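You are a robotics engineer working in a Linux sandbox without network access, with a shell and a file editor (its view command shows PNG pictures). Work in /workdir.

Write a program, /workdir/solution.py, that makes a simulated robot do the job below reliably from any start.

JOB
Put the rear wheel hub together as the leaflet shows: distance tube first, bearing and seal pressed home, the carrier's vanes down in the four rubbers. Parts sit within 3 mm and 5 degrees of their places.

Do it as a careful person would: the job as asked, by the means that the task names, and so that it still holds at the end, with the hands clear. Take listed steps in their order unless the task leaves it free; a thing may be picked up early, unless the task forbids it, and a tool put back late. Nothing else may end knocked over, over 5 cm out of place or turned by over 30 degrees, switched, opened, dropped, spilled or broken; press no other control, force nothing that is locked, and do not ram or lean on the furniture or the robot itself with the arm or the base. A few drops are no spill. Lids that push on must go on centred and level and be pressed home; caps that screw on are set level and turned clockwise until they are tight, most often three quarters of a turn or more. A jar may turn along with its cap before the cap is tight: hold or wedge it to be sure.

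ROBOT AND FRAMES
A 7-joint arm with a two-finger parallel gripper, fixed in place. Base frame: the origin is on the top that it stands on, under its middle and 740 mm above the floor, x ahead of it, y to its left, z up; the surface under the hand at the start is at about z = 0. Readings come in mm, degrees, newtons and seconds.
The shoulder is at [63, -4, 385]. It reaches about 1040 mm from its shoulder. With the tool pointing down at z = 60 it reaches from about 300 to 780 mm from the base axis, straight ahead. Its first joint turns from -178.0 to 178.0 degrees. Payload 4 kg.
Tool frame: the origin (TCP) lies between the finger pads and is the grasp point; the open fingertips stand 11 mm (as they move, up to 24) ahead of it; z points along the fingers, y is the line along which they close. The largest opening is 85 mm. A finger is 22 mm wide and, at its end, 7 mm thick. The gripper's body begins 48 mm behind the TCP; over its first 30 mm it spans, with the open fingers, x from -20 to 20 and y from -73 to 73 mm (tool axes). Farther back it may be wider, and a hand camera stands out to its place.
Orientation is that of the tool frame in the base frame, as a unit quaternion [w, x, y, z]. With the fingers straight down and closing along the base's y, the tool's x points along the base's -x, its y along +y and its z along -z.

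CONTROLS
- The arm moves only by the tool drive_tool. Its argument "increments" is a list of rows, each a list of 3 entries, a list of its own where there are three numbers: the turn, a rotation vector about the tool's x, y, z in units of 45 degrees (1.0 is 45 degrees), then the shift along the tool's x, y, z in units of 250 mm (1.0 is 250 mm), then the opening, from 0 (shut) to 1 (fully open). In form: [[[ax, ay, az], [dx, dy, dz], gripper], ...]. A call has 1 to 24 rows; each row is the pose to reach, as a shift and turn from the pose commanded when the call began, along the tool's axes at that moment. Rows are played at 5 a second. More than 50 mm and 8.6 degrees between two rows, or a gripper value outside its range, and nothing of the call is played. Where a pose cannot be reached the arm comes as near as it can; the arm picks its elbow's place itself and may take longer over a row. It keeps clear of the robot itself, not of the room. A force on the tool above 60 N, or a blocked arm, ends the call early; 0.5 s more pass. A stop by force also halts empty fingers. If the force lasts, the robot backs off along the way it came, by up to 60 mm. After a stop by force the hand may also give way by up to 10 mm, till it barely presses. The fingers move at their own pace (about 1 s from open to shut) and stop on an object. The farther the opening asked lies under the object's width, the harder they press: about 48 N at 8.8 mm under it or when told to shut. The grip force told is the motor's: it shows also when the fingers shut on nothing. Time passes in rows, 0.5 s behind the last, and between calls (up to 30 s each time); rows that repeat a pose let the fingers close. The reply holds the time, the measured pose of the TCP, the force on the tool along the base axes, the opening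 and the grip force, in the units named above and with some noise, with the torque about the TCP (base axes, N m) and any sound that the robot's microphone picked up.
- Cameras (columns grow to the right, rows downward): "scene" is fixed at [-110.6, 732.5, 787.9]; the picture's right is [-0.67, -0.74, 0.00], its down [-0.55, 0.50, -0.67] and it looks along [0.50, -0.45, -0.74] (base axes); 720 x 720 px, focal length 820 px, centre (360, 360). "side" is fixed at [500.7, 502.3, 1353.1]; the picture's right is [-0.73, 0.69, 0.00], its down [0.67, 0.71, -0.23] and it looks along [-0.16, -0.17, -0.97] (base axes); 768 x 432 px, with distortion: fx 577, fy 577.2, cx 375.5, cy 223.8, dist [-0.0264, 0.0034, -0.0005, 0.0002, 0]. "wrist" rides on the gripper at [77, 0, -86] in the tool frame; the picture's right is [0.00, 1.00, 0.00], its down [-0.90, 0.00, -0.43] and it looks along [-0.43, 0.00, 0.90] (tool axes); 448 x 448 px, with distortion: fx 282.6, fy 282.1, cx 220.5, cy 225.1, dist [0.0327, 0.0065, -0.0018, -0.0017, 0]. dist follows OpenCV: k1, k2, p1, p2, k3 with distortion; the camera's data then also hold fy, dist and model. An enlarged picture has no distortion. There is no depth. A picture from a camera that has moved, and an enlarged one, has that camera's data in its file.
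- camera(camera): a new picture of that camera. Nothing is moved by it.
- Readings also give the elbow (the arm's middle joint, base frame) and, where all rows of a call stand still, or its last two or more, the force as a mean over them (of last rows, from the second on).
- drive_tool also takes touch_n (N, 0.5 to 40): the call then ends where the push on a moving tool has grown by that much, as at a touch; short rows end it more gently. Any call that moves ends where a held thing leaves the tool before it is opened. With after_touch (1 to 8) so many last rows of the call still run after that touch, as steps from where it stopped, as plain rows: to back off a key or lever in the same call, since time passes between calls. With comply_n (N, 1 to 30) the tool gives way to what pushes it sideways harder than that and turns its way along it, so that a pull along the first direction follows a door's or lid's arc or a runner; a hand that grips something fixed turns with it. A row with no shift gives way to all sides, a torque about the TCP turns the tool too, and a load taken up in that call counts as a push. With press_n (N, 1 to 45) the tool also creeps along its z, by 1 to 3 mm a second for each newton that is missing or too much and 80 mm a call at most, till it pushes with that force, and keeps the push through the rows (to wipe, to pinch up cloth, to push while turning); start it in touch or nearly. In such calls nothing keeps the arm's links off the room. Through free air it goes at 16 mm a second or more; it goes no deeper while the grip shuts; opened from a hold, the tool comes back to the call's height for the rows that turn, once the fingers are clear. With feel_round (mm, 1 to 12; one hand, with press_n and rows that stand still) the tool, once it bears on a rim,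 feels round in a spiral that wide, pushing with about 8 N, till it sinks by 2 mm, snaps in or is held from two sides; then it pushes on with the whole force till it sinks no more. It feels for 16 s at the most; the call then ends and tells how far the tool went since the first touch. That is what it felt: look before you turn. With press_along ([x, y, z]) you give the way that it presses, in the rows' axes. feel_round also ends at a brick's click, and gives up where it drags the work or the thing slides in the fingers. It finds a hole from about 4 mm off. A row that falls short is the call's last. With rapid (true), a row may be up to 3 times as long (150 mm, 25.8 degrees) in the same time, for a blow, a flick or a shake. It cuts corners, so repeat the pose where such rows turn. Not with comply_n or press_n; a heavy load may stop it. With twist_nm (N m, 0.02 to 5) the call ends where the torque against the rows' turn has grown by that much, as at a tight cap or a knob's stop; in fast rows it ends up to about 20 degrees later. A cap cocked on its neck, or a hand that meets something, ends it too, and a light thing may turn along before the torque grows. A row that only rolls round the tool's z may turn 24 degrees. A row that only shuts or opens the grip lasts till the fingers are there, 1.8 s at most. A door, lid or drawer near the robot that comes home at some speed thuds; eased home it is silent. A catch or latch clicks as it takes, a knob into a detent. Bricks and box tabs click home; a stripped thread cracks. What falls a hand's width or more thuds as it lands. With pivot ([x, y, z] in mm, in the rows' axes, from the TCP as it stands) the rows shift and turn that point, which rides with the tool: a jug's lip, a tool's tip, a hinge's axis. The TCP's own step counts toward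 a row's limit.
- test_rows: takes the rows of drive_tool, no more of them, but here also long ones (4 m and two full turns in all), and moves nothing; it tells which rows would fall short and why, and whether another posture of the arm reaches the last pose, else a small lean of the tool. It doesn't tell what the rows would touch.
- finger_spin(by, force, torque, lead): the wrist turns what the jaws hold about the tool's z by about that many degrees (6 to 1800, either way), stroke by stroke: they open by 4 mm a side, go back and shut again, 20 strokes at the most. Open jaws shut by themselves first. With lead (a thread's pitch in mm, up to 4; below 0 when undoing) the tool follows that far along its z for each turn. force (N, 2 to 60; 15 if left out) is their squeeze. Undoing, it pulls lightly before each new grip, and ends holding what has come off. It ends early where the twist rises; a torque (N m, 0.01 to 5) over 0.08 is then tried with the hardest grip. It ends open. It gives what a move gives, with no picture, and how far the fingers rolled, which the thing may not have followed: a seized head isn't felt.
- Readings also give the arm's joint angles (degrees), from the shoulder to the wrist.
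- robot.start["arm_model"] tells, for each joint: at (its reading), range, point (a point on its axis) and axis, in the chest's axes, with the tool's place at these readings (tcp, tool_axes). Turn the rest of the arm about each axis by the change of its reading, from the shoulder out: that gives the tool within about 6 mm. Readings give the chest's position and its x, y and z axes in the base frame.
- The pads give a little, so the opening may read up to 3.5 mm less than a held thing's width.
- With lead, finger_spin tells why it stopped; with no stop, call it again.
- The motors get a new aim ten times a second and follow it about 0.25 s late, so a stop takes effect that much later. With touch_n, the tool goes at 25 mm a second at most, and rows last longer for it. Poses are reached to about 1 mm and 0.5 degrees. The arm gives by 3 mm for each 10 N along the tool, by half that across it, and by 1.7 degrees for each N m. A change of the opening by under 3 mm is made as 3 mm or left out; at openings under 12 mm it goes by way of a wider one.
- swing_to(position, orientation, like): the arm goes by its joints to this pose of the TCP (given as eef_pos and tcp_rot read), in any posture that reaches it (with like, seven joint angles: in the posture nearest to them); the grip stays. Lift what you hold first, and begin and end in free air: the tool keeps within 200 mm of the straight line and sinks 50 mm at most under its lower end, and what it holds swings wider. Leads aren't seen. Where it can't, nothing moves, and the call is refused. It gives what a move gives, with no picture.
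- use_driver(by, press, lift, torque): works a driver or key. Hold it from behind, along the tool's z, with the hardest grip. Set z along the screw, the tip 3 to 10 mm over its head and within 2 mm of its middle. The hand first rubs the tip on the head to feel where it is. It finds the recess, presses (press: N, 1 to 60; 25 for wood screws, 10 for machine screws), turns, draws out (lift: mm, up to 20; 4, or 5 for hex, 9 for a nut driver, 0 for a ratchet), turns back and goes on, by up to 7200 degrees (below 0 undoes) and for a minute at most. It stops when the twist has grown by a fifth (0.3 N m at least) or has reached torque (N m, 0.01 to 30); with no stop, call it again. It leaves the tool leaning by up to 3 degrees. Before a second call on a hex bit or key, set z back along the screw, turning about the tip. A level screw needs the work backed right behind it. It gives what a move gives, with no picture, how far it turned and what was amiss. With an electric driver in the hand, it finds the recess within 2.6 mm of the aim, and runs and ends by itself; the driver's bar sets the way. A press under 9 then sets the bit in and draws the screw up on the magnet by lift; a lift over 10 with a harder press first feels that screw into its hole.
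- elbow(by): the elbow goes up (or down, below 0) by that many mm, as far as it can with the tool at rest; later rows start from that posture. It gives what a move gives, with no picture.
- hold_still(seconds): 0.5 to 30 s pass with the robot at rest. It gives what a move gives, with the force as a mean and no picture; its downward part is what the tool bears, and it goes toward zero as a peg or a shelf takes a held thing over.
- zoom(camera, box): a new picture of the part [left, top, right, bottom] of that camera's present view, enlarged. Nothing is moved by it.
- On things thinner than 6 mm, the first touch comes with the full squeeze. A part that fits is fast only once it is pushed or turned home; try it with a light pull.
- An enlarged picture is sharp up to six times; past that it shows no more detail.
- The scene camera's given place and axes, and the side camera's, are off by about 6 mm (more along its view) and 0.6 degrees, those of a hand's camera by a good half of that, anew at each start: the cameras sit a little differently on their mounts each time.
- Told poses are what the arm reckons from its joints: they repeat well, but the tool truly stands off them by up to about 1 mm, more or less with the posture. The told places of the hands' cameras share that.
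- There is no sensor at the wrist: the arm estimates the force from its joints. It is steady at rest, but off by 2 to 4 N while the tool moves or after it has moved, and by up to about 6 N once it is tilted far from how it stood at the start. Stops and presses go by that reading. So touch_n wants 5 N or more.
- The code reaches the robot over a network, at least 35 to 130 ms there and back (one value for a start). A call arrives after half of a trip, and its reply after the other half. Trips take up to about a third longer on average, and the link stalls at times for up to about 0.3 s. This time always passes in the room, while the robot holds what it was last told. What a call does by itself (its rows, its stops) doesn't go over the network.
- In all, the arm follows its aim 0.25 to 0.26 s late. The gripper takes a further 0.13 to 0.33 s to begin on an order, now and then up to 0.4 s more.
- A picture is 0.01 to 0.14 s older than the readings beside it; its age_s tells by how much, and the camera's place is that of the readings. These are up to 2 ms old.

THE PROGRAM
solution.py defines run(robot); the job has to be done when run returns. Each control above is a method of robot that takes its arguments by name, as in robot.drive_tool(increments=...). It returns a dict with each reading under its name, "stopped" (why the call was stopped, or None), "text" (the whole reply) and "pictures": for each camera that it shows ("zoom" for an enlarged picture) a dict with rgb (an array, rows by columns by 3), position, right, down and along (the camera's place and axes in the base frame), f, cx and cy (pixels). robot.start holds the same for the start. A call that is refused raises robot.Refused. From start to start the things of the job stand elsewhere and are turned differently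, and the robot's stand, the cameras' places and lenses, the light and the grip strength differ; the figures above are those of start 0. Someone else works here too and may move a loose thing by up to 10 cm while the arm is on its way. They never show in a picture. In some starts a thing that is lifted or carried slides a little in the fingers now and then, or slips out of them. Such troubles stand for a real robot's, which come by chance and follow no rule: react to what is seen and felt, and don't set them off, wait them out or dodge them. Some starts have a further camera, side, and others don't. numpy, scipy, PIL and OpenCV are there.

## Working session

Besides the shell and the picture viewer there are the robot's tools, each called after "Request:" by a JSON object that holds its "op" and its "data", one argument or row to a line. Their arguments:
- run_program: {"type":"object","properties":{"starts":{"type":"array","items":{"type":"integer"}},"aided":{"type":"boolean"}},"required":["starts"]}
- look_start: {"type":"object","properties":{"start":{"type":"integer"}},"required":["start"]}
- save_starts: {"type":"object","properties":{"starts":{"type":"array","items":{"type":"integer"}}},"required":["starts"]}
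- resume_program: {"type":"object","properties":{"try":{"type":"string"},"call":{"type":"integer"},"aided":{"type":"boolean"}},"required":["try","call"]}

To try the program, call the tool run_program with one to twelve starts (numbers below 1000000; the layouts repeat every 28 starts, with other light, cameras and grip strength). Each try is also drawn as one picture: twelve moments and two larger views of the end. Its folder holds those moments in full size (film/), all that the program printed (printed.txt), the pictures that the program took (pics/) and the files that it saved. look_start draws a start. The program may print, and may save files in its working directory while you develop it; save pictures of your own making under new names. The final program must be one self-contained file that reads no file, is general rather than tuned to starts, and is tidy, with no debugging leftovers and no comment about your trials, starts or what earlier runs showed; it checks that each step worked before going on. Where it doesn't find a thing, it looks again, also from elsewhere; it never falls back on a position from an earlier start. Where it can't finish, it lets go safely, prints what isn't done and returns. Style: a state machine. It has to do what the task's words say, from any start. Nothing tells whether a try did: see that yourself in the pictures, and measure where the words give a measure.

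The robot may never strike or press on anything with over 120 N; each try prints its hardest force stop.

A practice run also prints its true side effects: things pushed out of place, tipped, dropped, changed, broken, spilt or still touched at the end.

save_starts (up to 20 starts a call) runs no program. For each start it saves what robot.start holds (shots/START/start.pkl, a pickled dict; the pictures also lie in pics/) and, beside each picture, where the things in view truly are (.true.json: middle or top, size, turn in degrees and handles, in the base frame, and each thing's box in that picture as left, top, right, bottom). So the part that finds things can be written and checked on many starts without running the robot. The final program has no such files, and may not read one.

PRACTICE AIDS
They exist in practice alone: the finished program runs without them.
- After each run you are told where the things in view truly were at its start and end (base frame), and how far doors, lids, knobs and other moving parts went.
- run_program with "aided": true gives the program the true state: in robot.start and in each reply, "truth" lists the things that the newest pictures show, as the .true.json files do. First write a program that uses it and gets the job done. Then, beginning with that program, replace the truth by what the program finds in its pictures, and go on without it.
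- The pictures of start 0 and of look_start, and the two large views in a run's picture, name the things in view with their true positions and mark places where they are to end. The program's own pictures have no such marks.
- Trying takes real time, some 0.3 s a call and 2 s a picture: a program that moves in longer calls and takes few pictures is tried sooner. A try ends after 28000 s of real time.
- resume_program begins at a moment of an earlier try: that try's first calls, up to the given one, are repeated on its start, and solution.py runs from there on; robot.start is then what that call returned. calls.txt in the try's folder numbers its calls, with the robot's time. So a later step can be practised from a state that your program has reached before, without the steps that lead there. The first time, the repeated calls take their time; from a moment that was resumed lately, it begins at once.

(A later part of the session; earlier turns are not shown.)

```bash
cd /workdir && cat src/a7_plan.py src/z_dev.py; cat t/ed.py; cat build.sh
```

```text
# ---------------------------------------------------------------- planning

PLATE = ((-90.0, 124.0), (-130.0, 219.0), (65.0, 108.0))    # the robot's base plate
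POLE, POLE_RADIUS = np.array([-45.0, 170.0]), 25.0          # which stands on it
CAMERA_SLANT = 25.5     # between the wrist camera's view and the fingers
STRAY = 210.0           # this far from where parts stand, the hand is still clear of the walls
PITCHES = (0, 5, -5, 10, -10, 16, -16, 22, -22, 28, -28, 35, -35, 42, -42)
TIPPING_PITCHES = (-53, 37)     # a quarter turn apart, with the camera clear of the bench


class FreeSpace:
    """The room round a point that is seen to be free: all that lies before bare bench.

    Higher up, only the white and grey of leaflets and walls count as taken.
    """

    GRAIN, LAYER, LAYERS = 3.0, 10.0, 28

    def __init__(self, views, wood, middle, half, hub_shape, hub_top, without=None):
        self.points = level_grid(middle, half, self.GRAIN, 0)
        self.hub_bodies = [apply(hub_top, body) for body in bodies_of(hub_shape)]
        masks = []
        for view in views:
            seen = colours(view, wood)
            masks.append(np.dstack([seen["wood"], view.clear - seen["grey"]]))
            if without:
                size = int(7 * view.scale_at(without[1][:3, 3])) | 1
                own = silhouette_of(view, bodies_of(without[0]), without[1])
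                masks[-1][cv2.dilate(own, np.ones((size, size))) > 0] = 1
        free = self.solid_gaps(self.points) < 6
        gaps = []
        for z in self.LAYER * np.arange(self.LAYERS):
            for view, mask in zip(views, masks):
                free |= sample(mask, view.project(self.points + [0, 0, z]))[..., int(z > 65)] > 0.5
            taken = cv2.morphologyEx((~free).astype(np.uint8), cv2.MORPH_OPEN, np.ones((2, 2)))
            inside, outside = (cv2.distanceTransform(side, cv2.DIST_L2, 3)
                               for side in (taken, 1 - taken))
            gaps.append(np.minimum(outside - inside, 100) * self.GRAIN)
        self.gaps = np.array(gaps + [np.full(free.shape, 100 * self.GRAIN)])

    def solid_gaps(self, points):
        """Each point's distance from the things of known shape: the plate, its pole and the hub."""
        low, high = np.array(PLATE).T
        gaps = [np.maximum((low - points)[..., :2].max(axis=-1), (points - high).max(axis=-1)),
                np.linalg.norm(points[..., :2] - POLE, axis=-1) - POLE_RADIUS]
        for body in self.hub_bodies:
            level = np.linalg.norm(points[..., :2] - body[:, :2].mean(axis=0), axis=-1)
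            gaps.append(np.maximum(level - np.ptp(body[:, 0]) / 2,
                                   points[..., 2] - body[:, 2].max()))
        return np.min(gaps, axis=0)

    def seen_gaps(self, points):
        """Each point's level distance from whatever else may be there; below 0 it is inside."""
        cells = np.round((points - self.points[0, 0]) / [self.GRAIN, self.GRAIN, self.LAYER]
                         - [0, 0, 0.5]).astype(int)
        column, row, layer = np.moveaxis(cells.clip(0, np.array(self.gaps.shape[::-1]) - 1), -1, 0)
        return self.gaps[layer, row, column]

    def crowding(self, points):
        """The cost of putting the hand's points there. High up the map errs on the safe side."""
        gaps, low = self.seen_gaps(points), points[:, 2] < 65
        solid_gap = self.solid_gaps(points).min()
        if solid_gap < 0:
            return np.inf
        sure_gap = min(gaps[low].min(initial=99), solid_gap)
        return (max(11 - sure_gap, 0) / 4) ** 2 + max(12 - gaps[~low].min(initial=99), 0) / 7


@dataclass(frozen=True)
class Grasp:
    yaw: float
    width: float            # the opening expected on the part
    opening: float          # on the way in and out
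    shut: float = 0.0       # the opening asked to hold it
    aside: float = 0.0      # from the part's middle to the TCP, along the closing direction
    direct: bool = False    # whether the part can go into the hub in this grip
    pitch: float = 0.0
    tipping: float = 0.0    # the change of pitch before the part is set down again

    def tool(self, part, pose):
        """The tool's pose on a resting part."""
        rotation, slope = pointing_down(self.yaw, self.pitch), np.sin(np.radians(abs(self.pitch)))
        middle = middle_of(part, pose)
        # A pitched finger goes off centre, to keep its lower corner above the bench.
        if not stands(pose):
            across, depth = np.clip(13 - (middle[2] - 2.5) / max(slope, 0.01), 0, 8), middle[2] + 4
        elif part is RUBBER:
            across, depth = 0, part.depth + FINGER_HALF_WIDTH * slope
        else:
            across, depth = min(abs(self.pitch) / 4, 5), part.depth
        height = max(2 * middle[2] - depth, 2.5 + (FINGER_HALF_WIDTH - across) * slope)
        offset = [-across * np.sign(self.pitch), self.aside, -fingertip(self.width)]
        return pose_of([*middle[:2], height] + rotation @ offset, rotation)

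    def tipped(self, pose):
        """The part's pose after the tipping, but for a shift."""
        axis = unit(self.yaw + 90.0)
        return pose_of(pose[:3, 3], rotation_of(self.tipping * axis) @ pose[:3, :3])


def grips_of(part, pose):
    """The ways that plumb fingers can close on a resting part, and whether each can tip it."""
    lying = lean_of(pose) > 45
    if part is RUBBER:
        yaw = heading(pose[:, 1]) + 90
        wide = Grasp(0, RUBBER_LENGTH, WIDEST, RUBBER_LENGTH - 8)
    else:
        yaw = heading(pose[:, 2 if lying else 0])
        # Squashed from outside, the seal can be moved but not put in.
        wide = (Grasp(0, SEAL_SQUASHED, 46, SEAL_SQUASHED) if part is SEAL
                else Grasp(0, part.width, part.width + 13, direct=True))
    for turn in range(0, 360, 180 if lying or part is RUBBER else 15):
        yield replace(wide, yaw=yaw + turn), True
        if lying:
            yield Grasp(yaw + turn + 90, part.height, part.height + 14), False
        elif part is RUBBER:
            aside = RUBBER_WAIST * np.sign(unit(yaw + turn) @ pose[:3, 0])
            yield Grasp(yaw + turn + 90, part.width, 37, aside=aside, direct=True), False
        elif part is SEAL and stands(pose):
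            for aside in (-12.5, 12.5):
                yield Grasp(yaw + turn, part.width, 18, aside=aside, direct=True), False


def grasps_of(part, pose):
    """All the ways to take a resting part."""
    for grip, tips in grips_of(part, pose):
        for pitch in PITCHES:
            direct = grip.direct and stands(pose) and abs(pitch) <= part.most_pitch
            if direct or not (part is SEAL and grip.aside):
                yield replace(grip, pitch=pitch, direct=direct)
        for first, last in (TIPPING_PITCHES, TIPPING_PITCHES[::-1]) if tips else ():
            grasp = replace(grip, pitch=first, tipping=last - first, direct=False)
            if tips_needed(part, grasp.tipped(pose)) < tips_needed(part, pose):
                yield grasp


def effort(arm, space, tool, opening, most):
    """The cost of a pose of the hand by its reach and its room; only reckoned up to a limit."""
    cost, overhead = arm.strain(tool, raised(tool, 30)), raised(tool, SAFE_HEIGHT - tool[2, 3])
    if cost < most and np.isinf(arm.strain(arm.within_reach(overhead))):
        return np.inf
    return cost + (cost < most and space.crowding(apply(tool, hand_points(opening))))


def choose_grasp(arm, space, part, pose, further_cost):
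    """The cheapest grasp, or None if none is within reach."""
    best, least = None, np.inf
    for grasp in grasps_of(part, pose):
        tool = grasp.tool(part, pose)
        cost = (abs(grasp.pitch) / 9 + 3 * (not grasp.direct)
                + 12 * tips_needed(part, grasp.tipped(pose)))
        if cost < least:
            cost += effort(arm, space, tool, grasp.opening, least - cost)
        if cost < least:
            cost += further_cost(grasp, inverse(tool) @ pose)
        if cost < least:
            best, least = grasp, cost
    return best


def choose_parking(arm, space, part, grasp, held, places):
    """The pose in which a held part is easiest to set down and to take anew, or None."""
    best, least = None, np.inf
    for (place, room), yaw in itertools.product(places, range(0, 360, 20)):
        tool = pose_of([0, 0, 0], pointing_down(yaw, grasp.pitch + grasp.tipping))
        tool = shifted(tool, to_rest(part, tool @ held, place))
        pose, cost = tool @ held, max(55 - room, 0) / 12
        if cost < least:
            cost += effort(arm, space, tool, grasp.opening, least - cost)
        if cost < least and tips_needed(part, pose):
            cost += min(effort(arm, space, again.tool(part, pose), again.opening, least - cost)
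                        for again in grasps_of(part, pose) if again.tipping)
        elif cost < least:
            cost += 2 * arm.strain(pose_of([*place[:2], 20], pointing_down(heading(place))))
        if cost < least:
            fingers = apply(tool, finger_corners(grasp.width))[:, 2].min()
            best, least = raised(pose, max(1.5 - fingers, 0)), cost
    return best


def choose_placing(arm, places, held):
    """Of the poses that a held part may be put in, the easiest, as (strain, key)."""
    tools = {key: place @ inverse(held) for key, place in places.items()}
    return min((arm.strain(tool, raised(tool, 40)), key) for key, tool in tools.items())


def outside(point, places):
    """How far a point lies outside the convex hull of some places."""
    hull = cv2.convexHull(np.array(places, np.float32)[:, :2].copy())
    return -cv2.pointPolygonTest(hull, point[:2].tolist(), True)


def viewpoint(arm, target, slant, safe_places, sides=None):
    """A pose from which the wrist camera sees a point at about this slant from above.

    With sides, the camera stands off the point at one of these headings.
    """
    best, least = None, np.inf
    if sides is None:
        spins = np.array((0, 35, -35, 70, -70) + (100, -100) * (slant == 0))
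        stances = itertools.product(heading(target - SHOULDER) + spins, {slant, -slant})
    else:
        stances = [stance for side in sides for stance in ((side, slant), (side + 180, -slant))]
    for (yaw, wanted), pitch, off in itertools.product(stances, range(-40, 41, 5), (-10, 0, 8)):
        angle = CAMERA_SLANT + pitch + off
        rotation = pointing_down(yaw, pitch)
        camera = rotation @ [77, 0, -86]
        back = (SAFE_HEIGHT + camera[2] - target[2]) * np.tan(np.radians(angle))
        place = target + unit(yaw) * back - camera
        tool = pose_of([*place[:2], SAFE_HEIGHT], rotation)
        cost = ((angle - wanted) / 8) ** 2 + (pitch / 30) ** 2 + (off / 15) ** 2
        if cost < least:
            stray = max(outside(point, safe_places) for point in (place, wrist_of(tool) + SHOULDER))
            cost += arm.strain(tool) + (max(stray - 150, 0) / 15) ** 2 if stray < STRAY else np.inf
        if cost < least:
            best, least = tool, cost
    if best is None:
        raise Setback("a place is out of sight")
    return best




# ================= development only
import pickle, time, traceback
from PIL import Image
np.set_printoptions(suppress=True, linewidth=200, precision=1)
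DEV = dict(clock=0, truth=[], n=0, log=open('log.txt', 'w'), views=[], ids={})
def L(*a):
    print('%6.1f' % DEV['clock'], *a, file=DEV['log'], flush=True)
def P(p): return '%s y%.1f l%.1f' % (p[:3, 3], heading(p[:, 0]), lean_of(p))
def _truth(part, pose):
    T = [t for t in DEV['truth'] if t['name'].split()[-1] == part.name.split()[-1]]
    if not T: return ''
    c = apply(pose, [0, 0, -part.height / 2])
    t = min(T, key=lambda t: np.linalg.norm(c - t['centre']))
    return 'err %s yaw %s tilt %s' % (c - t['centre'], t['yaw'], t['tilt'])
def _save(view, outline, pose, tag):
    im = view.rgb.copy()
    for u in np.int32(np.round(view.project(apply(pose, outline[:, 0])))):
        if 0 <= u[0] < im.shape[1] and 0 <= u[1] < im.shape[0]: im[u[1], u[0]] = (0, 255, 0)
    DEV['n'] += 1
    Image.fromarray(im).save('f%03d_%s.jpg' % (DEV['n'], tag), quality=92)
    DEV['views'].append(dict(n=DEV['n'], tag=tag, pic=DEV['ids'][id(view.rgb)][0], f=view.focal, c=view.centre, eye=view.eye, tool=view.tool, pose=pose, w=DEV.get('w'), truth=DEV['truth']))
    return 'f%03d' % DEV['n']
def _wrap_fit(name):
    f = globals()[name]
    def g(view, part, pose, *a):
        r = f(view, part, pose, *a)
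        if name == 'fit_turn':
            L('   turn %.1f s%.2f' % (heading(r[0][:, 0]), r[1]))
        else:
            L('  ', name, part.name, P(r[0]), 'moved', (r[0] - pose)[:3, 3], 's%.2f' % r[1], _truth(part, r[0]),
              _save(view, outline_of(part, view, r[0]), r[0], name[4:] + '_' + part.name.split()[-1]))
        return r
    globals()[name] = g
for _n in ('fit_standing', 'fit_held', 'fit_turn'): _wrap_fit(_n)
def _wrap(cls, name, show):
    f = getattr(cls, name)
    def g(self, *a, **k):
        r = f(self, *a, **k); L('  ', name, show(self, r, *a)); return r
    g.__name__ = name
    setattr(cls, name, g)
_wrap(Arm, 'lower', lambda s, r, *a: 'left %.1f push %.1f at %s off %s %s' % (r, s.push, s.pose[:3, 3], (s.pose - DEV.get('goal', s.pose))[:2, 3], s.stopped[:30]))
_drive = Arm.drive
def _dr(self, path, **k):
    r = _drive(self, path, **k); DEV.setdefault('trace', []).append('%s>%s' % ((self.aim - path[-1] * 0)[:3, 3], (self.pose - self.aim)[:3, 3])); return r
Arm.drive = _dr
_settle = Arm.settle
def _se(self, goal, *a, **k):
    DEV['trace'] = []; DEV['goal'] = goal; _settle(self, goal, *a, **k); None
Arm.settle = _se
_wrap(Arm, 'settle', lambda s, r, g, *a: 'res %s %s' % ((g - s.pose)[:3, 3], vector_of(g[:3, :3] @ s.pose[:3, :3].T)))
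_wrap(Arm, 'press', lambda s, r, *a: '%s z %.1f push %.1f %s %s' % (a, r, s.push, s.heard[:40].strip(), s.stopped[:60]))
_wrap(Arm, 'grip', lambda s, r, *a: '%s w %.1f f %.0f %s' % (a, s.width, s.squeeze, s.stopped[:60]))
_wrap(Arm, 'travel', lambda s, r, *a: '%s q %s' % (P(s.pose), np.round(s.joints).astype(int)))
_wrap(Bench, 'note', lambda s, r, *a: '%s %s' % (a[1], [(k.name.split()[-1][:4], round(float(c), 2), int(p[0, 3]), int(p[1, 3])) for c, k, p in r[:9]]))
_bfit = Bench.fit
def _bf(self, view, part, guess, slack):
    r = _bfit(self, view, part, guess, slack)
    if not (part is RUBBER or stands(guess)):
        L('   blob', part.name, middle_of(part, r[0]), 'up', r[0][:3, 2], 's%.2f' % r[1], _truth(part, r[0]), _save(view, outline_of(part, view, r[0]), r[0], 'blob_' + part.name.split()[-1]))
    return r
Bench.fit = _bf
def _pockets(s, r, view):
    light = lambda pose, pts: np.median(sample(view.logs.mean(axis=2), view.project(apply(pose, pts))[None]))
    lobe = ring_outline(6, 0, (1, 17))[:, 0]; rim = light(s.hub, ring_outline(59.5, 0)[:, 0])
    return '%s %s' % (r, [(round(float(light(q, lobe) - rim), 2), round(float(light(q, lobe * [1, -1, 1]) - rim), 2)) for q in s.seats(RUBBER)])
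_wrap(Bench, 'filled_pockets', _pockets)
def _shows(s, r, view, part):
    face = view.project(apply(s.seats(part)[0], ring_outline(np.mean(part.face), 0)))
    return '%s %s tint %.2f' % (part.name, r, sample(colours(view, s.wood["wrist"])[part.colour], face).mean())
_wrap(Bench, 'shows_in_hub', _shows)
_cg = choose_grasp
def choose_grasp(arm, space, part, pose, *a):
    t0 = time.time(); g = _cg(arm, space, part, pose, *a)
    if g:
        pts = apply(g.tool(part, pose), hand_points(g.opening)); c = space.seen_gaps(pts); low = pts[:, 2] < 65
        L('   grasp yaw %.0f pitch %d tipping %d w %.0f aside %.0f direct %d t%.1f' % (g.yaw, g.pitch, g.tipping, g.width, g.aside, g.direct, time.time() - t0), 'gaps %.0f %.0f solid %.0f' % (c[low].min(initial=99), c[~low].min(initial=99), space.solid_gaps(pts).min()))
    return g
_cp = choose_parking
def choose_parking(arm, space, part, grasp, held, places):
    t0 = time.time(); p = _cp(arm, space, part, grasp, held, places)
    if p is not None:
        tool = p @ inverse(held); pts = apply(tool, hand_points(grasp.opening)); c = space.seen_gaps(pts); low = pts[:, 2] < 65
        L('   parking', middle_of(part, p), 'up', p[:3, 2], 'of', len(places), 'strain %.1f t%.1f' % (arm.strain(tool), time.time() - t0), 'gaps %.0f %.0f solid %.0f' % (c[low].min(initial=99), c[~low].min(initial=99), space.solid_gaps(pts).min()))
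    return p
_wb = with_bridge_placed
def with_bridge_placed(view, pose):
    r = _wb(view, pose)
    own, other = (silhouette_of(view, RUBBER_BODIES, e) for e in (pose, pose @ twist([0, 0, -28, 180, 0, 0])))
    B = [cv2.erode(a & (1 - b), np.ones((5, 5))) > 0 for a, b in ((own, other), (other, own))]
    L('   bridge', None if r is None else r[:3, 2], [(int(b.sum()), round(float(np.median(view.logs[b, 0] - view.logs[b, 2])), 2) if b.any() else 0) for b in B], _truth(RUBBER, pose)[-8:]); return r
def _state(name):
    f = getattr(Job, name)
    def g(self):
        DEV['part'] = self.todo[0].name.split()[-1] if self.todo else ''
        L(name.upper(), self.todo[0].name if self.todo else '', 'call', DEV.get('calls'))
        try: return f(self)
        except self.troubles as e:
            L('!! SETBACK', e); raise
    g.__name__ = name
    setattr(Job, name, g)
for _n, _f in list(vars(Job).items()):
    if callable(_f) and _f.__code__.co_argcount == 1 and _n not in ('run', 'holding', 'open_seats', 'release'): _state(_n)
try: DROPS
except NameError: DROPS = {}
_carry = Job.carry
def carry(self):
    name = self.part.name.split()[-1]; arm = self.arm
    rng = DEV.setdefault('rng', np.random.default_rng(int(abs(self.bench.hub[0, 3]) * 1000)))
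    if self.parking is None and DROPS.get(name) and rng.random() < (0.6 if name == 'rubber' and not SCATTER else 1):
        lean = DROPS[name].pop(0)
        arm.rise(rng.uniform(110, 170))
        try: arm.move(arm.aim @ twist([0, 0, 0, *(lean * unit(rng.choice([90., 270.]) + rng.uniform(-25, 25)))]))
        except Setback: pass
        shut = arm.opening; arm.grip(arm.width + 14); arm.grip(shut); L('   DROPPED', name)
        print('  dropped', name); raise Setback('dropped')
    return _carry(self)
Job.carry = carry
try: SCATTER
except NameError: SCATTER = None
if SCATTER:
    MOST_SETBACKS = 4
    _init, _pg, _conf = Job.__init__, Job.plan_grasp, Bench.confirm
    def init(self, robot):
        _init(self, robot); self.todo = [dict(tube=TUBE, collar=COLLAR, seal=SEAL, rubber=RUBBER, bearing=BEARING)[n] for n, _ in SCATTER] + [CARRIER]
        DEV['leans'] = [l for _, l in SCATTER]; DEV['others'] = []; arm_drop(self)
    def arm_drop(self):
        DROPS.clear(); DEV['others'] = []; DEV['sure'] = True
        if DEV['leans']: DROPS[self.part.name.split()[-1]] = [DEV['leans'].pop(0)]
    def next_part(self):
        self.todo.pop(0); self.setbacks = self.parkings = 0; self.bench.fallen = {}; arm_drop(self)
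        return self.find_part if self.part is not CARRIER else self.withdraw
    def plan_grasp(self):
        if not any(DROPS.values()) and stands(self.place):
            L('   UP AGAIN', self.part.name, _truth(self.part, self.place)); return next_part(self)
        if any(DROPS.values()): DEV['others'] = [t for t in DEV['all'].values() if np.linalg.norm(t - self.place[:2, 3]) > 15]
        return _pg(self)
    def confirm(self, part, lead, sides):
        if part is RUBBER and not any(DROPS.values()) and any(np.linalg.norm(t - lead[:2, 3]) < 25 for t in DEV['others']): return None
        return _conf(self, part, lead, sides)
    _gu = Job.give_up
    def give_up(self):
        L('   GAVE UP', self.part.name); _gu(self); return next_part(self)
    Job.__init__, Job.plan_grasp, Bench.confirm, Job.give_up = init, plan_grasp, confirm, give_up
try: HUBDROPS
except NameError: HUBDROPS = {}
_align = Job.align
def align(self):
    name = self.part.name.split()[-1]; arm = self.arm
    rng = DEV.setdefault('rng', np.random.default_rng(int(abs(self.bench.hub[0, 3]) * 1000)))
    if HUBDROPS.get(name) and rng.random() < (0.6 if name == 'rubber' else 1):
        HUBDROPS[name] -= 1
        tool = self.tool_at(self.part.entry + self.part.height + 16)
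        tool = shifted(tool, self.bench.hub[:3, 3] * [1, 1, 0] - (tool @ self.held)[:3, 3] * [1, 1, 0] + 50 * np.sqrt(rng.random()) * unit(rng.uniform(0, 360)))
        arm.travel(raised(tool, rng.uniform(0, 0.3) * max(205 - tool[2, 3], 0)) @ twist([0, 0, 0, 0, 0, rng.uniform(-40, 40)]), CARRY_HEIGHT)
        shut = arm.opening; arm.grip(arm.width + (6.4 if name == 'seal' else 10)); arm.lift(25); arm.grip(shut); L('   DROPPED over hub', name)
        raise Setback('dropped')
    return _align(self)
Job.align = align
_si = Bench.stray_in
def stray_in(self, view, part):
    r = _si(self, view, part)
    now, before = self.plan_of(view, blurred(view.logs, 0.9)), self.tidy[0]
    if np.abs(now - before).max() > 0:
        im = np.hstack([np.exp(before) - 6, np.exp(now) - 6]).clip(0, 255).astype(np.uint8)
        if r is not None:
            m = apply(inverse(self.top), r[0])[:2] + PLAN_HALF + [2 * PLAN_HALF + 1, 0]; d = unit(r[1] - heading(self.hub[:, 0]))[:2] * r[2] / 2
            cv2.line(im, np.int32(m - d), np.int32(m + d), (0, 255, 0))
        DEV['n'] += 1; Image.fromarray(im).save('f%03d_stray.png' % DEV['n'])
        L('   stray', r, 'f%03d' % DEV['n'], [(t['name'].split()[-1], np.array(t['centre']) - self.hub[:3, 3] * [1, 1, 0], t['tilt']) for t in DEV['truth'] if t['name'].split()[-1] == DEV.get('part')][:4])
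    return r
Bench.stray_in = stray_in
try: SKIP
except NameError: SKIP = 0
if SKIP:
    _init0 = Job.__init__
    def init0(self, robot):
        _init0(self, robot); self.todo = self.todo[SKIP:]; self.calibrated = SKIP > 6
    Job.__init__ = init0
class Spy:
    def __init__(self, robot): self._r = robot
    def __getattr__(self, name):
        f = getattr(self._r, name)
        if name in ('start', 'Refused'): return f
        def g(**k):
            r = f(**k); DEV['clock'] = r.get('clock', DEV['clock']); DEV['calls'] = DEV.get('calls', 0) + 1; DEV['w'] = r.get('grip_width') or DEV.get('w', 85)
            if name in ('zoom', 'camera'):
                DEV['truth'] = r.get('truth') or []; DEV['pics'] = DEV.get('pics', 0) + 1
                for t in DEV['truth']:
                    if 'rubber' in t['name']: DEV.setdefault('all', {})[tuple(t['centre'][:2])] = np.array(t['centre'][:2])
                for p in r['pictures'].values(): DEV['ids'][id(p['rgb'])] = (DEV['pics'], p['rgb'])
            h = r.get('text', '').partition('heard:')[2].strip()
            if 'short' in r.get('text', ''): L('   ~ SHORT', r['text'][r['text'].find('short') - 80:][:260].replace('\n', ' '), np.round(r['joint angles']).astype(int))
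            if h or (r.get('stopped') and 'touch_n' not in k): L('   ~', name, 'heard', h[:50], 'stop', r.get('stopped'), 'w', r.get('grip_width'), r.get('eef_pos'))
            return r
        return g
_print = print
def print(*a, **k):
    if 'file' in k or not str(a[0]).startswith(('The ', 'Setback in', '  dropped')) or 'put together' in str(a[0]): _print(*a, **k)
def run(robot):
    t0 = time.time()
    try: Job(Spy(robot)).run()
    except Exception: L(traceback.format_exc()); print(traceback.format_exc()[-700:])
    print('clock %.0f calls %d pics %d real %.0f' % (DEV['clock'], DEV['calls'], DEV['pics'], time.time() - t0))
    pickle.dump(DEV['views'], open('views.pkl', 'wb'))
def sub(f,old,new):
    f='/workdir/src/'+f+'.py'; s=open(f).read(); assert s.count(old)==1,(f,s.count(old),old); open(f,'w').write(s.replace(old,new))
def between(f,start,end,new):
    f='/workdir/src/'+f+'.py'; s=open(f).read(); a=s.index(start); b=s.index(end,a+1) if end else len(s); open(f,'w').write(s[:a]+new+s[b:])
#!/bin/sh
cd /workdir
cat src/a[1-9]*.py > solution.py
if [ "$1" = dev ]; then echo "$2" >> solution.py; cat src/z_dev.py >> solution.py; fi
python3 -m py_compile solution.py && wc -l solution.py
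```

```bash
cd /workdir && ls runs | tail -20; ls runs/047_*50*/ | head -20; grep -n "parking\|PARK\|SETBACK" runs/047_*50*/log.txt | head -40; cat src/a6_find.py src/a4_view.py
```

```text
045_start26
045_start27
046_start42
046_start43
046_start44
046_start45
046_start46
046_start47
046_start48
046_start49
046_start50
046_start51
046_start53
046_start54
047_start42
047_start44
047_start45
047_start47
047_start49
047_start50
calls.txt
f001_standing_hub.jpg
f002_standing_hub.jpg
f003_standing_hub.jpg
f004_standing_hub.jpg
f005_standing_hub.jpg
f006_standing_hub.jpg
f007_standing_hub.jpg
f008_standing_hub.jpg
f009_standing_tube.jpg
f010_standing_tube.jpg
f011_standing_tube.jpg
f012_held_tube.jpg
f013_held_tube.jpg
f014_standing_hub.jpg
f015_standing_hub.jpg
f016_standing_tube.jpg
f017_standing_bearing.jpg
f018_standing_bearing.jpg
f019_standing_bearing.jpg
120: 173.4 PLAN_PARKING rubber call 126
123: 185.0    parking [479.5   2.3  14. ] up [-0.  0.  1.] of 55 strain 0.0 t0.0 gaps 44 14 solid 49
135: 206.4 PARK rubber call 145
138: 207.6 !! SETBACK it is not in the fingers
159: 226.3 PLAN_PARKING rubber call 160
162: 233.6    parking [ 454.5 -122.3   14. ] up [-0. -0.  1.] of 76 strain 0.0 t0.1 gaps 53 23 solid 180
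174: 254.6 PARK rubber call 179
246: 365.2 PLAN_PARKING rubber call 258
249: 377.3    parking [379.4   2.5  15.4] up [1.  0.2 0. ] of 82 strain 0.8 t0.3 gaps 99 99 solid 23
259: 400.8 PARK rubber call 278
282: 432.1 PLAN_PARKING rubber call 298
285: 442.0    parking [ 529.6 -122.2   14. ] up [ 0. -0.  1.] of 88 strain 3.9 t0.1 gaps 71 52 solid 232
295: 466.7 PARK rubber call 318
318: 509.2 PLAN_PARKING rubber call 341
321: 512.1    parking [529.7   2.7  14. ] up [0. 0. 1.] of 89 strain 0.0 t0.1 gaps 99 99 solid 57
333: 536.0 PARK rubber call 361
# ---------------------------------------------------------------- finding things on the bench

def level_grid(middle, half, grain, height):
    """Points of a level rectangle; columns go along x and rows along y."""
    x, y = np.meshgrid(*(at + np.arange(-side, side + grain / 2, grain)
                         for at, side in zip(middle, np.broadcast_to(half, 2))))
    return np.dstack([x, y, np.full_like(x, height)])


def tints(logs):
    """Green over red and blue over green, as logarithms."""
    return np.diff(blurred(logs, 0.9), axis=2)


def wood_tint(view):
    """The bench's tint in this camera, from the middle of a view of the working area."""
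    points = level_grid(view.point_at(np.array(view.clear.shape) / 2, 0), 200, 4, 0)
    found = sample(tints(view.logs), view.project(points)).reshape(-1, 2)[view.sees(points)]
    warmth = found.sum(axis=1)
    return np.median(found[np.abs(warmth - np.percentile(warmth, 35)) < 0.1], axis=0)


def colours(view, wood):
    """Masks of the parts' colours and of the bare bench."""
    green, blue = np.moveaxis(tints(view.logs) - wood, -1, 0)
    light = blurred(view.logs.mean(axis=2), 0.9)
    masks = {"grey": green + blue > 0.33,
             "red": (green < -0.2) & (blue - green > 0.27),
             "gold": (blue < -0.33) & (green > -0.3)}
    plain = ~(masks["grey"] | masks["red"] | masks["gold"])
    dark = np.percentile(light[plain] if plain.any() else light, 75) - light
    masks["black"] = (dark > 0.3) & (dark + 1.5 * (green + blue) > 0.8)
    masks["wood"] = plain & ~masks["black"]
    return {name: (mask * view.clear).astype(np.float32) for name, mask in masks.items()}


def spot_round(view, masks, part, middle, half):
    """Likely places of a round part, as (score, pose), by its rings and its colour."""
    grain = 2.0 if part.radius > 30 else 0.8
    points = level_grid(middle, half, 20, part.height).reshape(-1, 3)
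    points = points[view.sees(points)]
    if len(points) < 4:
        return []
    middle = (points.max(axis=0) + points.min(axis=0)) / 2
    points = level_grid(middle, np.ptp(points[:, :2], axis=0) / 2 + 30, grain, part.height)
    pixels = view.project(points)
    soft = max(0.45 * grain * view.scale_at(middle), 0.4)
    field = edge_field(sample(blurred(view.logs, soft), pixels), 0.8)
    field *= sample(view.clear, pixels)[..., None]
    offsets = level_grid([0, 0], grain * round((part.radius + 18) / grain), grain, 0)
    radius, angle = np.linalg.norm(offsets, axis=2), np.arctan2(offsets[..., 1], offsets[..., 0])

    def mean_over(image, weights, turn=1.0):
        return cv2.filter2D(image, -1, (turn * weights / weights.sum()).astype(np.float32),
                            borderType=cv2.BORDER_CONSTANT)

    def share(colour, inner, outer):
        return mean_over(sample(masks[colour], pixels), (radius >= inner) & (radius <= outer))

    rings = sum(np.exp(-((radius - ring) / (0.7 * grain)) ** 2) / ring
                for ring, z in part.rings if z == 0)
    score = (mean_over(field[..., 0], rings, np.cos(2 * angle))
             + mean_over(field[..., 1], rings, np.sin(2 * angle))).clip(0)
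    score *= share(part.colour, *part.face)
    score *= (share("wood", part.radius + 6, part.radius + 18) / 0.45).clip(0.3, 1)
    peaks = (score == cv2.dilate(score, np.ones((15, 15)))) & (score > 0.15)
    return [(score[at], upright(points[at])) for at in zip(*np.nonzero(peaks))]


def silhouette_of(view, bodies, pose):
    mask = np.zeros(view.clear.shape, np.uint8)
    for hull in hulls_of(view, bodies, pose):
        cv2.fillConvexPoly(mask, np.round(hull * 16).astype(np.int32), 1, shift=4)
    return mask


def blobs_of(view, masks, colour):
    """The patches of a colour that have bare bench round a good part of them."""
    scale = view.scale_at(view.point_at(np.array(view.clear.shape) / 2, 0))
    speck, gap, border = (np.ones((2 * int(reach * scale) + 1,) * 2) for reach in (1.2, 2.6, 8))
    mask = (masks[colour] > (masks["black"] if colour == "grey" else 0)).astype(np.uint8)
    if colour in ("black", "grey"):
        mask = cv2.morphologyEx(mask, cv2.MORPH_OPEN, speck)
    mask = cv2.morphologyEx(mask, cv2.MORPH_CLOSE, gap)
    for contour in cv2.findContours(mask, cv2.RETR_EXTERNAL, cv2.CHAIN_APPROX_SIMPLE)[0]:
        if 100 < cv2.contourArea(contour) / scale ** 2 < 9000:
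            blob = cv2.drawContours(np.zeros_like(mask), [contour], 0, 1, cv2.FILLED)
            if masks["wood"][cv2.dilate(blob, border) > blob].mean() > 0.25:
                yield blob


def overlap_of(blob, drawn, reach):
    """The best overlap of a silhouette with the piece of a blob round it, and the shift to it."""
    rim = cv2.dilate(drawn, np.ones((2 * reach + 1,) * 2)) - drawn
    (left, top, wide, high), (x, y, width, height) = cv2.boundingRect(blob), cv2.boundingRect(rim)
    piece = np.pad(blob[top:top + high, left:left + wide], ((height // 2,) * 2, (width // 2,) * 2))
    inside, beside = (cv2.matchTemplate(piece, mask[y:y + height, x:x + width], cv2.TM_CCORR)
                      for mask in (drawn, rim))
    _, best, _, at = cv2.minMaxLoc(inside / (cv2.countNonZero(drawn) + beside))
    return best, np.array([left - width // 2 - x, top - height // 2 - y]) + at


def spot_blobs(view, masks, part, tip, crowded=False):
    """Likely poses of a part that is tipped so far, as (score, pose), by colour and shape.

    Where it is crowded, the part may be only a piece of a blob.
    """
    found, area = [], cv2.countNonZero
    yaws = range(0, 360, 10) if part.sided else range(0, 180, 5)
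    for blob in blobs_of(view, masks, part.colour):
        pixel = np.argwhere(blob).mean(axis=0)[::-1]
        place, trials = view.point_at(pixel, 12), []
        for yaw, bodies in itertools.product(yaws, patches_of(part)):
            pose = upright([0, 0, 0], yaw) @ twist([0, 0, 0, 0, tip, 0])
            pose = shifted(pose, to_rest(part, pose, place))
            drawn = silhouette_of(view, bodies, pose)
            share = area(drawn) / area(blob)
            if (0.2 if crowded else 0.6) < share < 1.8:
                overlap, shift = overlap_of(blob, drawn, int(8 * view.scale_at(place)) + 1)
                trials.append(((2.5 * overlap - 1.5) * min(share + 0.3, 1),
                               shifted(pose, view.point_at(pixel + shift, 12) - place)))
        found += sorted(trials, key=lambda trial: trial[0])[-1:]
    return found


def turned_over(part, pose):
    return pose @ twist([0, 0, -part.height, 180, 0, 0])


def with_bridge_placed(view, pose):
    """A rubber's pose or that of its twin turned over, from a view along its slot.

    Where the bridge is not, the warm colour of the bench shows through.
    """
    poses = pose, turned_over(RUBBER, pose)
    own, other = (silhouette_of(view, RUBBER_BODIES, each) for each in poses)
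    bridges = [view.logs[cv2.erode(mask, np.ones((5, 5))) * view.clear > 0]
               for mask in (own & (1 - other), other & (1 - own))]
    if min(map(len, bridges)) < 6 * view.scale_at(pose[:3, 3]) ** 2:
        return None
    return poses[np.argmin([np.median(logs[:, 0] - logs[:, 2]) for logs in bridges])]


def spot(view, wood, parts, middle, half, fallen=()):
    """Likely poses of these parts round a point, as (score, part, pose).

    What a clear find covers is ruled out for the parts after it. The kinds
    in fallen are also looked for in the ways that they can lie.
    """
    masks, found = colours(view, wood), []
    free = view.clear.copy()

    def is_open(part, pose):
        point = middle_of(part, pose) if lean_of(pose) > 45 else pose[:3, 3]
        return (np.abs(point - middle)[:2].max() < half
                and sample(free, view.project(point[None, None]))[0, 0] > 0.5)

    for part in parts:
        crowded = part is RUBBER and part in fallen
        places = (spot_blobs(view, masks, part, 0, crowded) if part is RUBBER
                  else spot_round(view, masks, part, middle, half))
        # A rubber that lies upside down has the shape of a standing one.
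        found += [(score, part, pose) for tip in part.tips * (part in fallen)
                  if (part, tip) != (RUBBER, 180)
                  for score, pose in spot_blobs(view, masks, part, tip, crowded)
                  if is_open(part, pose)]
        for score, pose in sorted(places, key=lambda place: -place[0]):
            if is_open(part, pose):
                found.append((score, part, pose))
                if score > 0.4:
                    free[silhouette_of(view, bodies_of(part), pose) > 0] = 0
    return found


# ---------------------------------------------------------------- pictures

def blurred(image, sigma):
    return cv2.GaussianBlur(image, (0, 0), sigma)


def sample(image, pixels, blend=cv2.INTER_LINEAR):
    """The image's values at an array of pixel positions with two leading axes."""
    pixels = np.clip(pixels, -99, 9999).astype(np.float32)
    return cv2.remap(image, pixels[..., 0], pixels[..., 1], blend)


def slopes(logs, sigma):
    """Steps in brightness and in warmth, along the columns and along the rows."""
    smooth = blurred(np.dstack([logs.mean(axis=2), logs[..., 2] - logs[..., 0]]), sigma)
    return [2.5 * sigma * np.gradient(smooth, axis=axis) for axis in (1, 0)]


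def edge_field(logs, sigma):
    """Per pixel the doubled direction of its edge, of length 0 (none) to 1 (clear)."""
    across, down = slopes(logs, sigma)
    xx, yy, xy = ((a * b).sum(axis=2) for a, b in ((across, across), (down, down), (across, down)))
    return np.dstack([xx - yy, 2 * xy]) / (xx + yy + 0.13 ** 2)[..., None]


class View:
    """A picture without distortion, and where it was taken from."""

    def __init__(self, picture, eye, tool=None):
        self.rgb, self.eye, self.tool = picture["rgb"], eye, tool
        self.focal = picture["f"]
        self.centre = np.array([picture["cx"], picture["cy"]]) - 0.5
        self.logs = np.log(self.rgb.astype(np.float32) + 6)
        self.clear = np.zeros(self.rgb.shape[:2], np.float32)
        self.clear[3:-3, 3:-3] = 1

    def pixels_of(self, local):
        return self.centre + self.focal * local[..., :2] / np.maximum(local[..., 2:], 1)

    def project(self, points):
        return self.pixels_of(apply(inverse(self.eye), points))

    def point_at(self, pixel, height):
        ray = self.eye[:3, :3] @ np.append((pixel - self.centre) / self.focal, 1)
        return self.eye[:3, 3] + ray * (height - self.eye[2, 3]) / ray[2]

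    def scale_at(self, point):
        """Pixels per mm at a point."""
        return self.focal / max(apply(inverse(self.eye), point)[2], 1)

    def hide(self, points):
        """Marks what a convex body covers as not to be looked at."""
        pixels = np.clip(self.project(points), -2e4, 2e4).astype(np.int32)
        cv2.fillConvexPoly(self.clear, cv2.convexHull(pixels), 0)

    def hide_part(self, part, pose):
        for body in bodies_of(part):
            self.hide(apply(pose, body))

    def sees(self, points):
        return sample(self.clear, self.project(points).reshape(1, -1, 2))[0] > 0.9


class Eyes:
    """Takes views with the scene camera and with the wrist camera."""

    def __init__(self, robot, arm):
        self.robot, self.arm = robot, arm
        self.whole = {name: robot.camera(camera=name)["pictures"][name]
                      for name in ("scene", "wrist")}
        self.told_mount = inverse(arm.pose) @ self.told_eye(self.whole["wrist"])
        self.mount = self.told_mount
        self.scene_shift = np.zeros(3)

    @staticmethod
    def told_eye(picture):
        axes = np.array([picture[key] for key in ("right", "down", "along")], float)
        return pose_of(picture["position"], Rotation.from_matrix(axes.T).as_matrix())

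    def zoom(self, camera, eye, point, size):
        """A picture of so many mm round a point. With no size, the point is given in
        shares of the whole picture, and the picture covers a good quarter of that."""
        whole = View(self.whole[camera], eye)
        limit = np.array(whole.rgb.shape[1::-1])
        half, middle = limit.min() / 2 - 0.01, limit / 2
        if size is not None:
            half = np.clip(whole.scale_at(point) * size / 2, half / 6, half)
            middle = whole.project(point)
        elif point is not None:
            half, middle = 0.58 * half, limit * point
        middle = np.clip(middle, half, limit - half)
        box = [*(middle - half).tolist(), *(middle + half).tolist()]
        return self.robot.zoom(camera=camera, box=box)["pictures"]["zoom"]

    def scene(self, point=None, size=None):
        picture = self.zoom("scene", self.told_eye(self.whole["scene"]), point, size)
        view = View(picture, shifted(self.told_eye(picture), self.scene_shift))
        view.hide(apply(self.arm.pose, hand_points(self.arm.width)))
        return view

    def wrist(self, point=None, size=None):
        picture = self.zoom("wrist", self.arm.pose @ self.mount, point, size)
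        # The camera's axes are told with more digits than the tool's quaternion.
        tool = pose_of(self.arm.pose[:3, 3],
                       (self.told_eye(picture) @ inverse(self.told_mount))[:3, :3])
        view = View(picture, tool @ self.mount, tool)
        for box in finger_boxes(self.arm.width):
            view.hide(apply(tool, box_corners(*box)))
        return view
```

```bash
cd /workdir && sed -n 1,30p runs/047_start50/log.txt | cut -c1-220; sed -n 160,185p runs/047_start50/log.txt | cut -c1-220; ls runs/047_start50/film runs/047_start50/*.png; cat runs/047_start50/printed.txt | head
```

```text
   0.0 FIND_HUB distance tube call 2
   8.3    travel [469.6 203.6 299.9] y26.4 l5.3 q [ 19  23 -10  99   5  53  -5]
   8.3 CALIBRATE distance tube call 7
  11.0    travel [431.3 177.8 199.9] y25.5 l0.2 q [ 20  30  -8 110   6  41  -6]
  12.9    travel [431.4 177.8 125. ] y25.5 l0.2 q [ 21  39  -6 113   8  28  -8]
  18.5    travel [431.5 178.  125.2] y115.4 l0.2 q [ 17  40 -12 112  17  29  74]
  21.4    travel [406.4 115.9 190.2] y115.5 l0.0 q [  5  28 -18 119  14  35  83]
  28.5    travel [367.8 196.6 190.1] y-64.5 l0.2 q [ 51  28  25 120 -20  36 -76]
  31.9    travel [432.2 177.6 125. ] y-64.4 l0.1 q [ 31  39   8 113 -11  28 -80]
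  36.3    travel [431.5 177.6 149.9] y25.7 l21.8 q [ 31  32   7 134  27  -9 -27]
  36.3    fit_standing hub [429.7 177.6  78. ] y0.0 l0.0 moved [0. 0. 0.] s0.69 err [-0.3 -0.4 -0. ] yaw 44.0 tilt 0 f001
  36.3    fit_standing hub [429.5 177.5  78. ] y0.0 l0.0 moved [-0.2 -0.1  0. ] s0.68 err [-0.5 -0.5 -0. ] yaw 44.0 tilt 0 f002
  36.3    fit_standing hub [429.7 177.7  78. ] y0.0 l0.0 moved [0.  0.1 0. ] s0.74 err [-0.3 -0.3 -0. ] yaw 44.0 tilt 0 f003
  36.3    fit_standing hub [429.8 177.6  78. ] y0.0 l0.0 moved [0.1 0.1 0. ] s0.69 err [-0.2 -0.4 -0. ] yaw 44.0 tilt 0 f004
  36.3    fit_standing hub [429.8 177.7  78. ] y0.0 l0.0 moved [0.1 0.1 0. ] s0.67 err [-0.2 -0.3 -0. ] yaw 44.0 tilt 0 f005
  36.3    fit_standing hub [429.9 177.4  78. ] y0.0 l0.0 moved [ 0.2 -0.2  0. ] s0.61 err [-0.1 -0.6 -0. ] yaw 44.0 tilt 0 f006
  36.3    fit_standing hub [429.2 177.3  78. ] y0.0 l0.0 moved [-0.5 -0.3  0. ] s0.71 err [-0.8 -0.7 -0. ] yaw 44.0 tilt 0 f007
  36.3 INSPECT_HUB distance tube call 26
  41.9    travel [402.4 164.2 300.2] y25.7 l10.0 q [ -1  13 -31 116  11  43 -11]
  41.9    fit_standing hub [429.4 177.7  78. ] y0.0 l0.0 moved [-0.3  0.1  0. ] s0.60 err [-0.6 -0.3 -0. ] yaw 44.0 tilt 0 f008
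  41.9    turn -45.8 s0.80
  41.9 FIND_PART distance tube call 30
  44.9    travel [454.4 189.2 300. ] y25.7 l10.0 q [ 17  18 -11 107   5  45  -5]
  44.9    note wrist [('rubb', 0.87, 228, 0), ('rubb', 0.84, 284, 83), ('bear', 0.83, 430, 21), ('rubb', 0.83, 255, 186), ('coll', 0.8, 197, 112), ('rubb', 0.7, 526, 109), ('carr', 0.59, 571, 317)]
  44.9    note scene [('tube', 0.88, 391, -104), ('rubb', 0.85, 282, 84), ('rubb', 0.84, 225, 0), ('bear', 0.67, 429, 21), ('rubb', 0.43, 260, 189), ('coll', 0.4, 196, 112), ('coll', 0.36, 217, 114)]
  44.9    note scene [('tube', 0.88, 391, -104), ('rubb', 0.74, 523, 107), ('bear', 0.68, 429, 21)]
  44.9    note scene [('rubb', 0.88, 282, 84), ('coll', 0.39, 196, 112), ('rubb', 0.38, 253, 187), ('coll', 0.38, 217, 114)]
  44.9    note scene [('rubb', 0.73, 523, 108), ('carr', 0.71, 571, 315), ('seal', 0.6, 734, 283), ('carr', 0.38, 435, 463)]
  53.4    travel [ 468.7 -129.2  300.1] y-17.6 l0.1 q [-12  22   8  99  -4  59   4]
  53.4    note wrist [('tube', 0.93, 394, -104), ('rubb', 0.85, 228, -1), ('bear', 0.62, 430, 20)]
 229.9    travel [339.   34.7 299.5] y116.9 l15.1 q [-26  12 -22 119 -10  59 127]
 233.6    travel [402.4 164.7 299.4] y25.8 l10.1 q [ 14  11 -13 117   4  42  -4]
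 233.6    parking [ 454.5 -122.3   14. ] up [-0. -0.  1.] of 76 strain 0.0 t0.1 gaps 53 23 solid 180
 233.6 APPROACH rubber call 165
 238.8    travel [237.9   0.9  96.1] y-1.7 l27.9 q [ -1  45  -1 130   0  33  -1]
 238.8    fit_standing rubber [227.5  -1.2  28. ] y88.5 l0.0 moved [ 0.5 -0.2  0. ] s0.91 err [-0.5 -0.2  0. ] yaw 88.0 tilt 0 f034
 243.1    settle res [ 0.4 -0.4  0.4] [ 0.1 -0.2 -0.1]
 245.7    lower left 0.3 push 2.2 at [238.4   1.   60.9] off [-0.   0.5] 
 245.7    fit_standing rubber [227.6  -1.2  28. ] y88.4 l0.0 moved [0.1 0.  0. ] s0.90 err [-0.4 -0.2  0. ] yaw 88.0 tilt 0 f035
 246.9    settle res [-0.1 -0.1  0.4] [ 0.1  0.2 -0.1]
 249.1    lower left 0.2 push 2.1 at [238.1   0.4  32.4] off [-0.4 -0.1] 
 249.1 TAKE rubber call 176
 251.0    grip (0.0,) w 26.9 f 46 
 252.2 CARRY rubber call 178
 254.6 PARK rubber call 179
 258.6    travel [ 464.9 -124.3   97.4] y-19.9 l27.7 q [-15  58   5  80  -5  70   2]
 263.1    lower left 7.6 push 2.8 at [ 464.6 -124.2   32.5] off [ 226.1 -124.7] stopped in row 20: the force o
 264.8    grip (37.0,) w 37.1 f 0 
 265.9    ~ drive_tool heard thud, thud stop None w 37.1 [464.5, -124.1, 55.3]
 265.9 INSPECT_HUB rubber call 184
 272.3    travel [401.8 164.6 300.8] y25.9 l10.0 q [ 14  11 -13 117   4  42  -4]
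 272.3    fit_standing hub [429.4 177.8  78. ] y-45.8 l0.0 moved [-0.1  0.   0. ] s0.61 err [-0.6 -0.2 -0. ] yaw 44.0 tilt 0 f036
 272.3    turn -45.8 s0.77
 272.3 FIND_PART rubber call 187
 275.4    travel [ 544.7 -150.6  300.2] y-17.4 l0.1 q [-14  32   6  83  -3  65   3]
 275.4    note wrist []
runs/047_start50/f029_stray.png
runs/047_start50/film.png

runs/047_start50/film:
00_0s.png
01_36s.png
02_73s.png
03_112s.png
04_158s.png
05_223s.png
06_311s.png
07_438s.png
08_606s.png
09_708s.png
10_827s.png
11_949s.png
Not done: rubber, rubber, sprocket carrier, dust seal, collar.
clock 949 calls 716 pics 360 real 1058
```

View /workdir/runs/047_start50/film/00_0s.png

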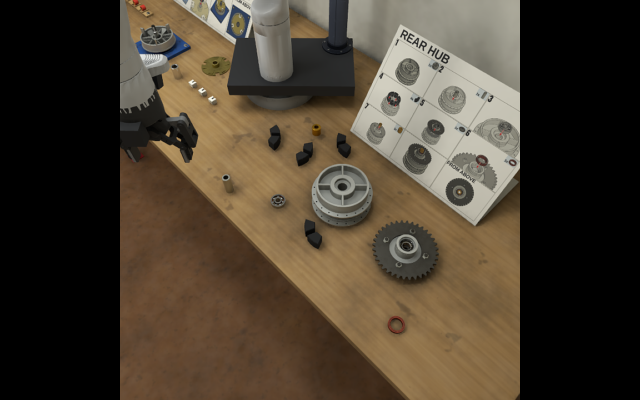

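```bash
cd /workdir && head -8 runs/047_start50/calls.txt | cut -c1-300; ls shots | tr '\n' ' '; ls t
```

```text
1 0.1 s camera
2 0.2 s camera
3 1.2 s drive_tool
4 1.3 s zoom
5 6.8 s drive_tool
6 8.3 s drive_tool
7 8.4 s zoom
8 9.6 s drive_tool
0 1 10 11 12 13 2 3 4 5 6 7 8 9 a.png
b.png
bias.py
c.png
cal47.py
cal47b.py
cal7.pkl
calall.py
chk.py
cmpblob.py
conf.py
core.py
crop.py
d1.py
d2.py
d3.py
d4.py
d5.py
d6.py
d7.py
ds.py
e8.npy
e8b.npy
ed.py
ls.py
ls2.py
lying.py
lying2.py
lying3.py
m1.py
m2.py
m3.py
m4.py
m5.py
m6.py
m7.py
m8.py
m9.py
margins.py
rub.pkl
rv.py
sb.sh
slides.py
slips.py
x.py
```

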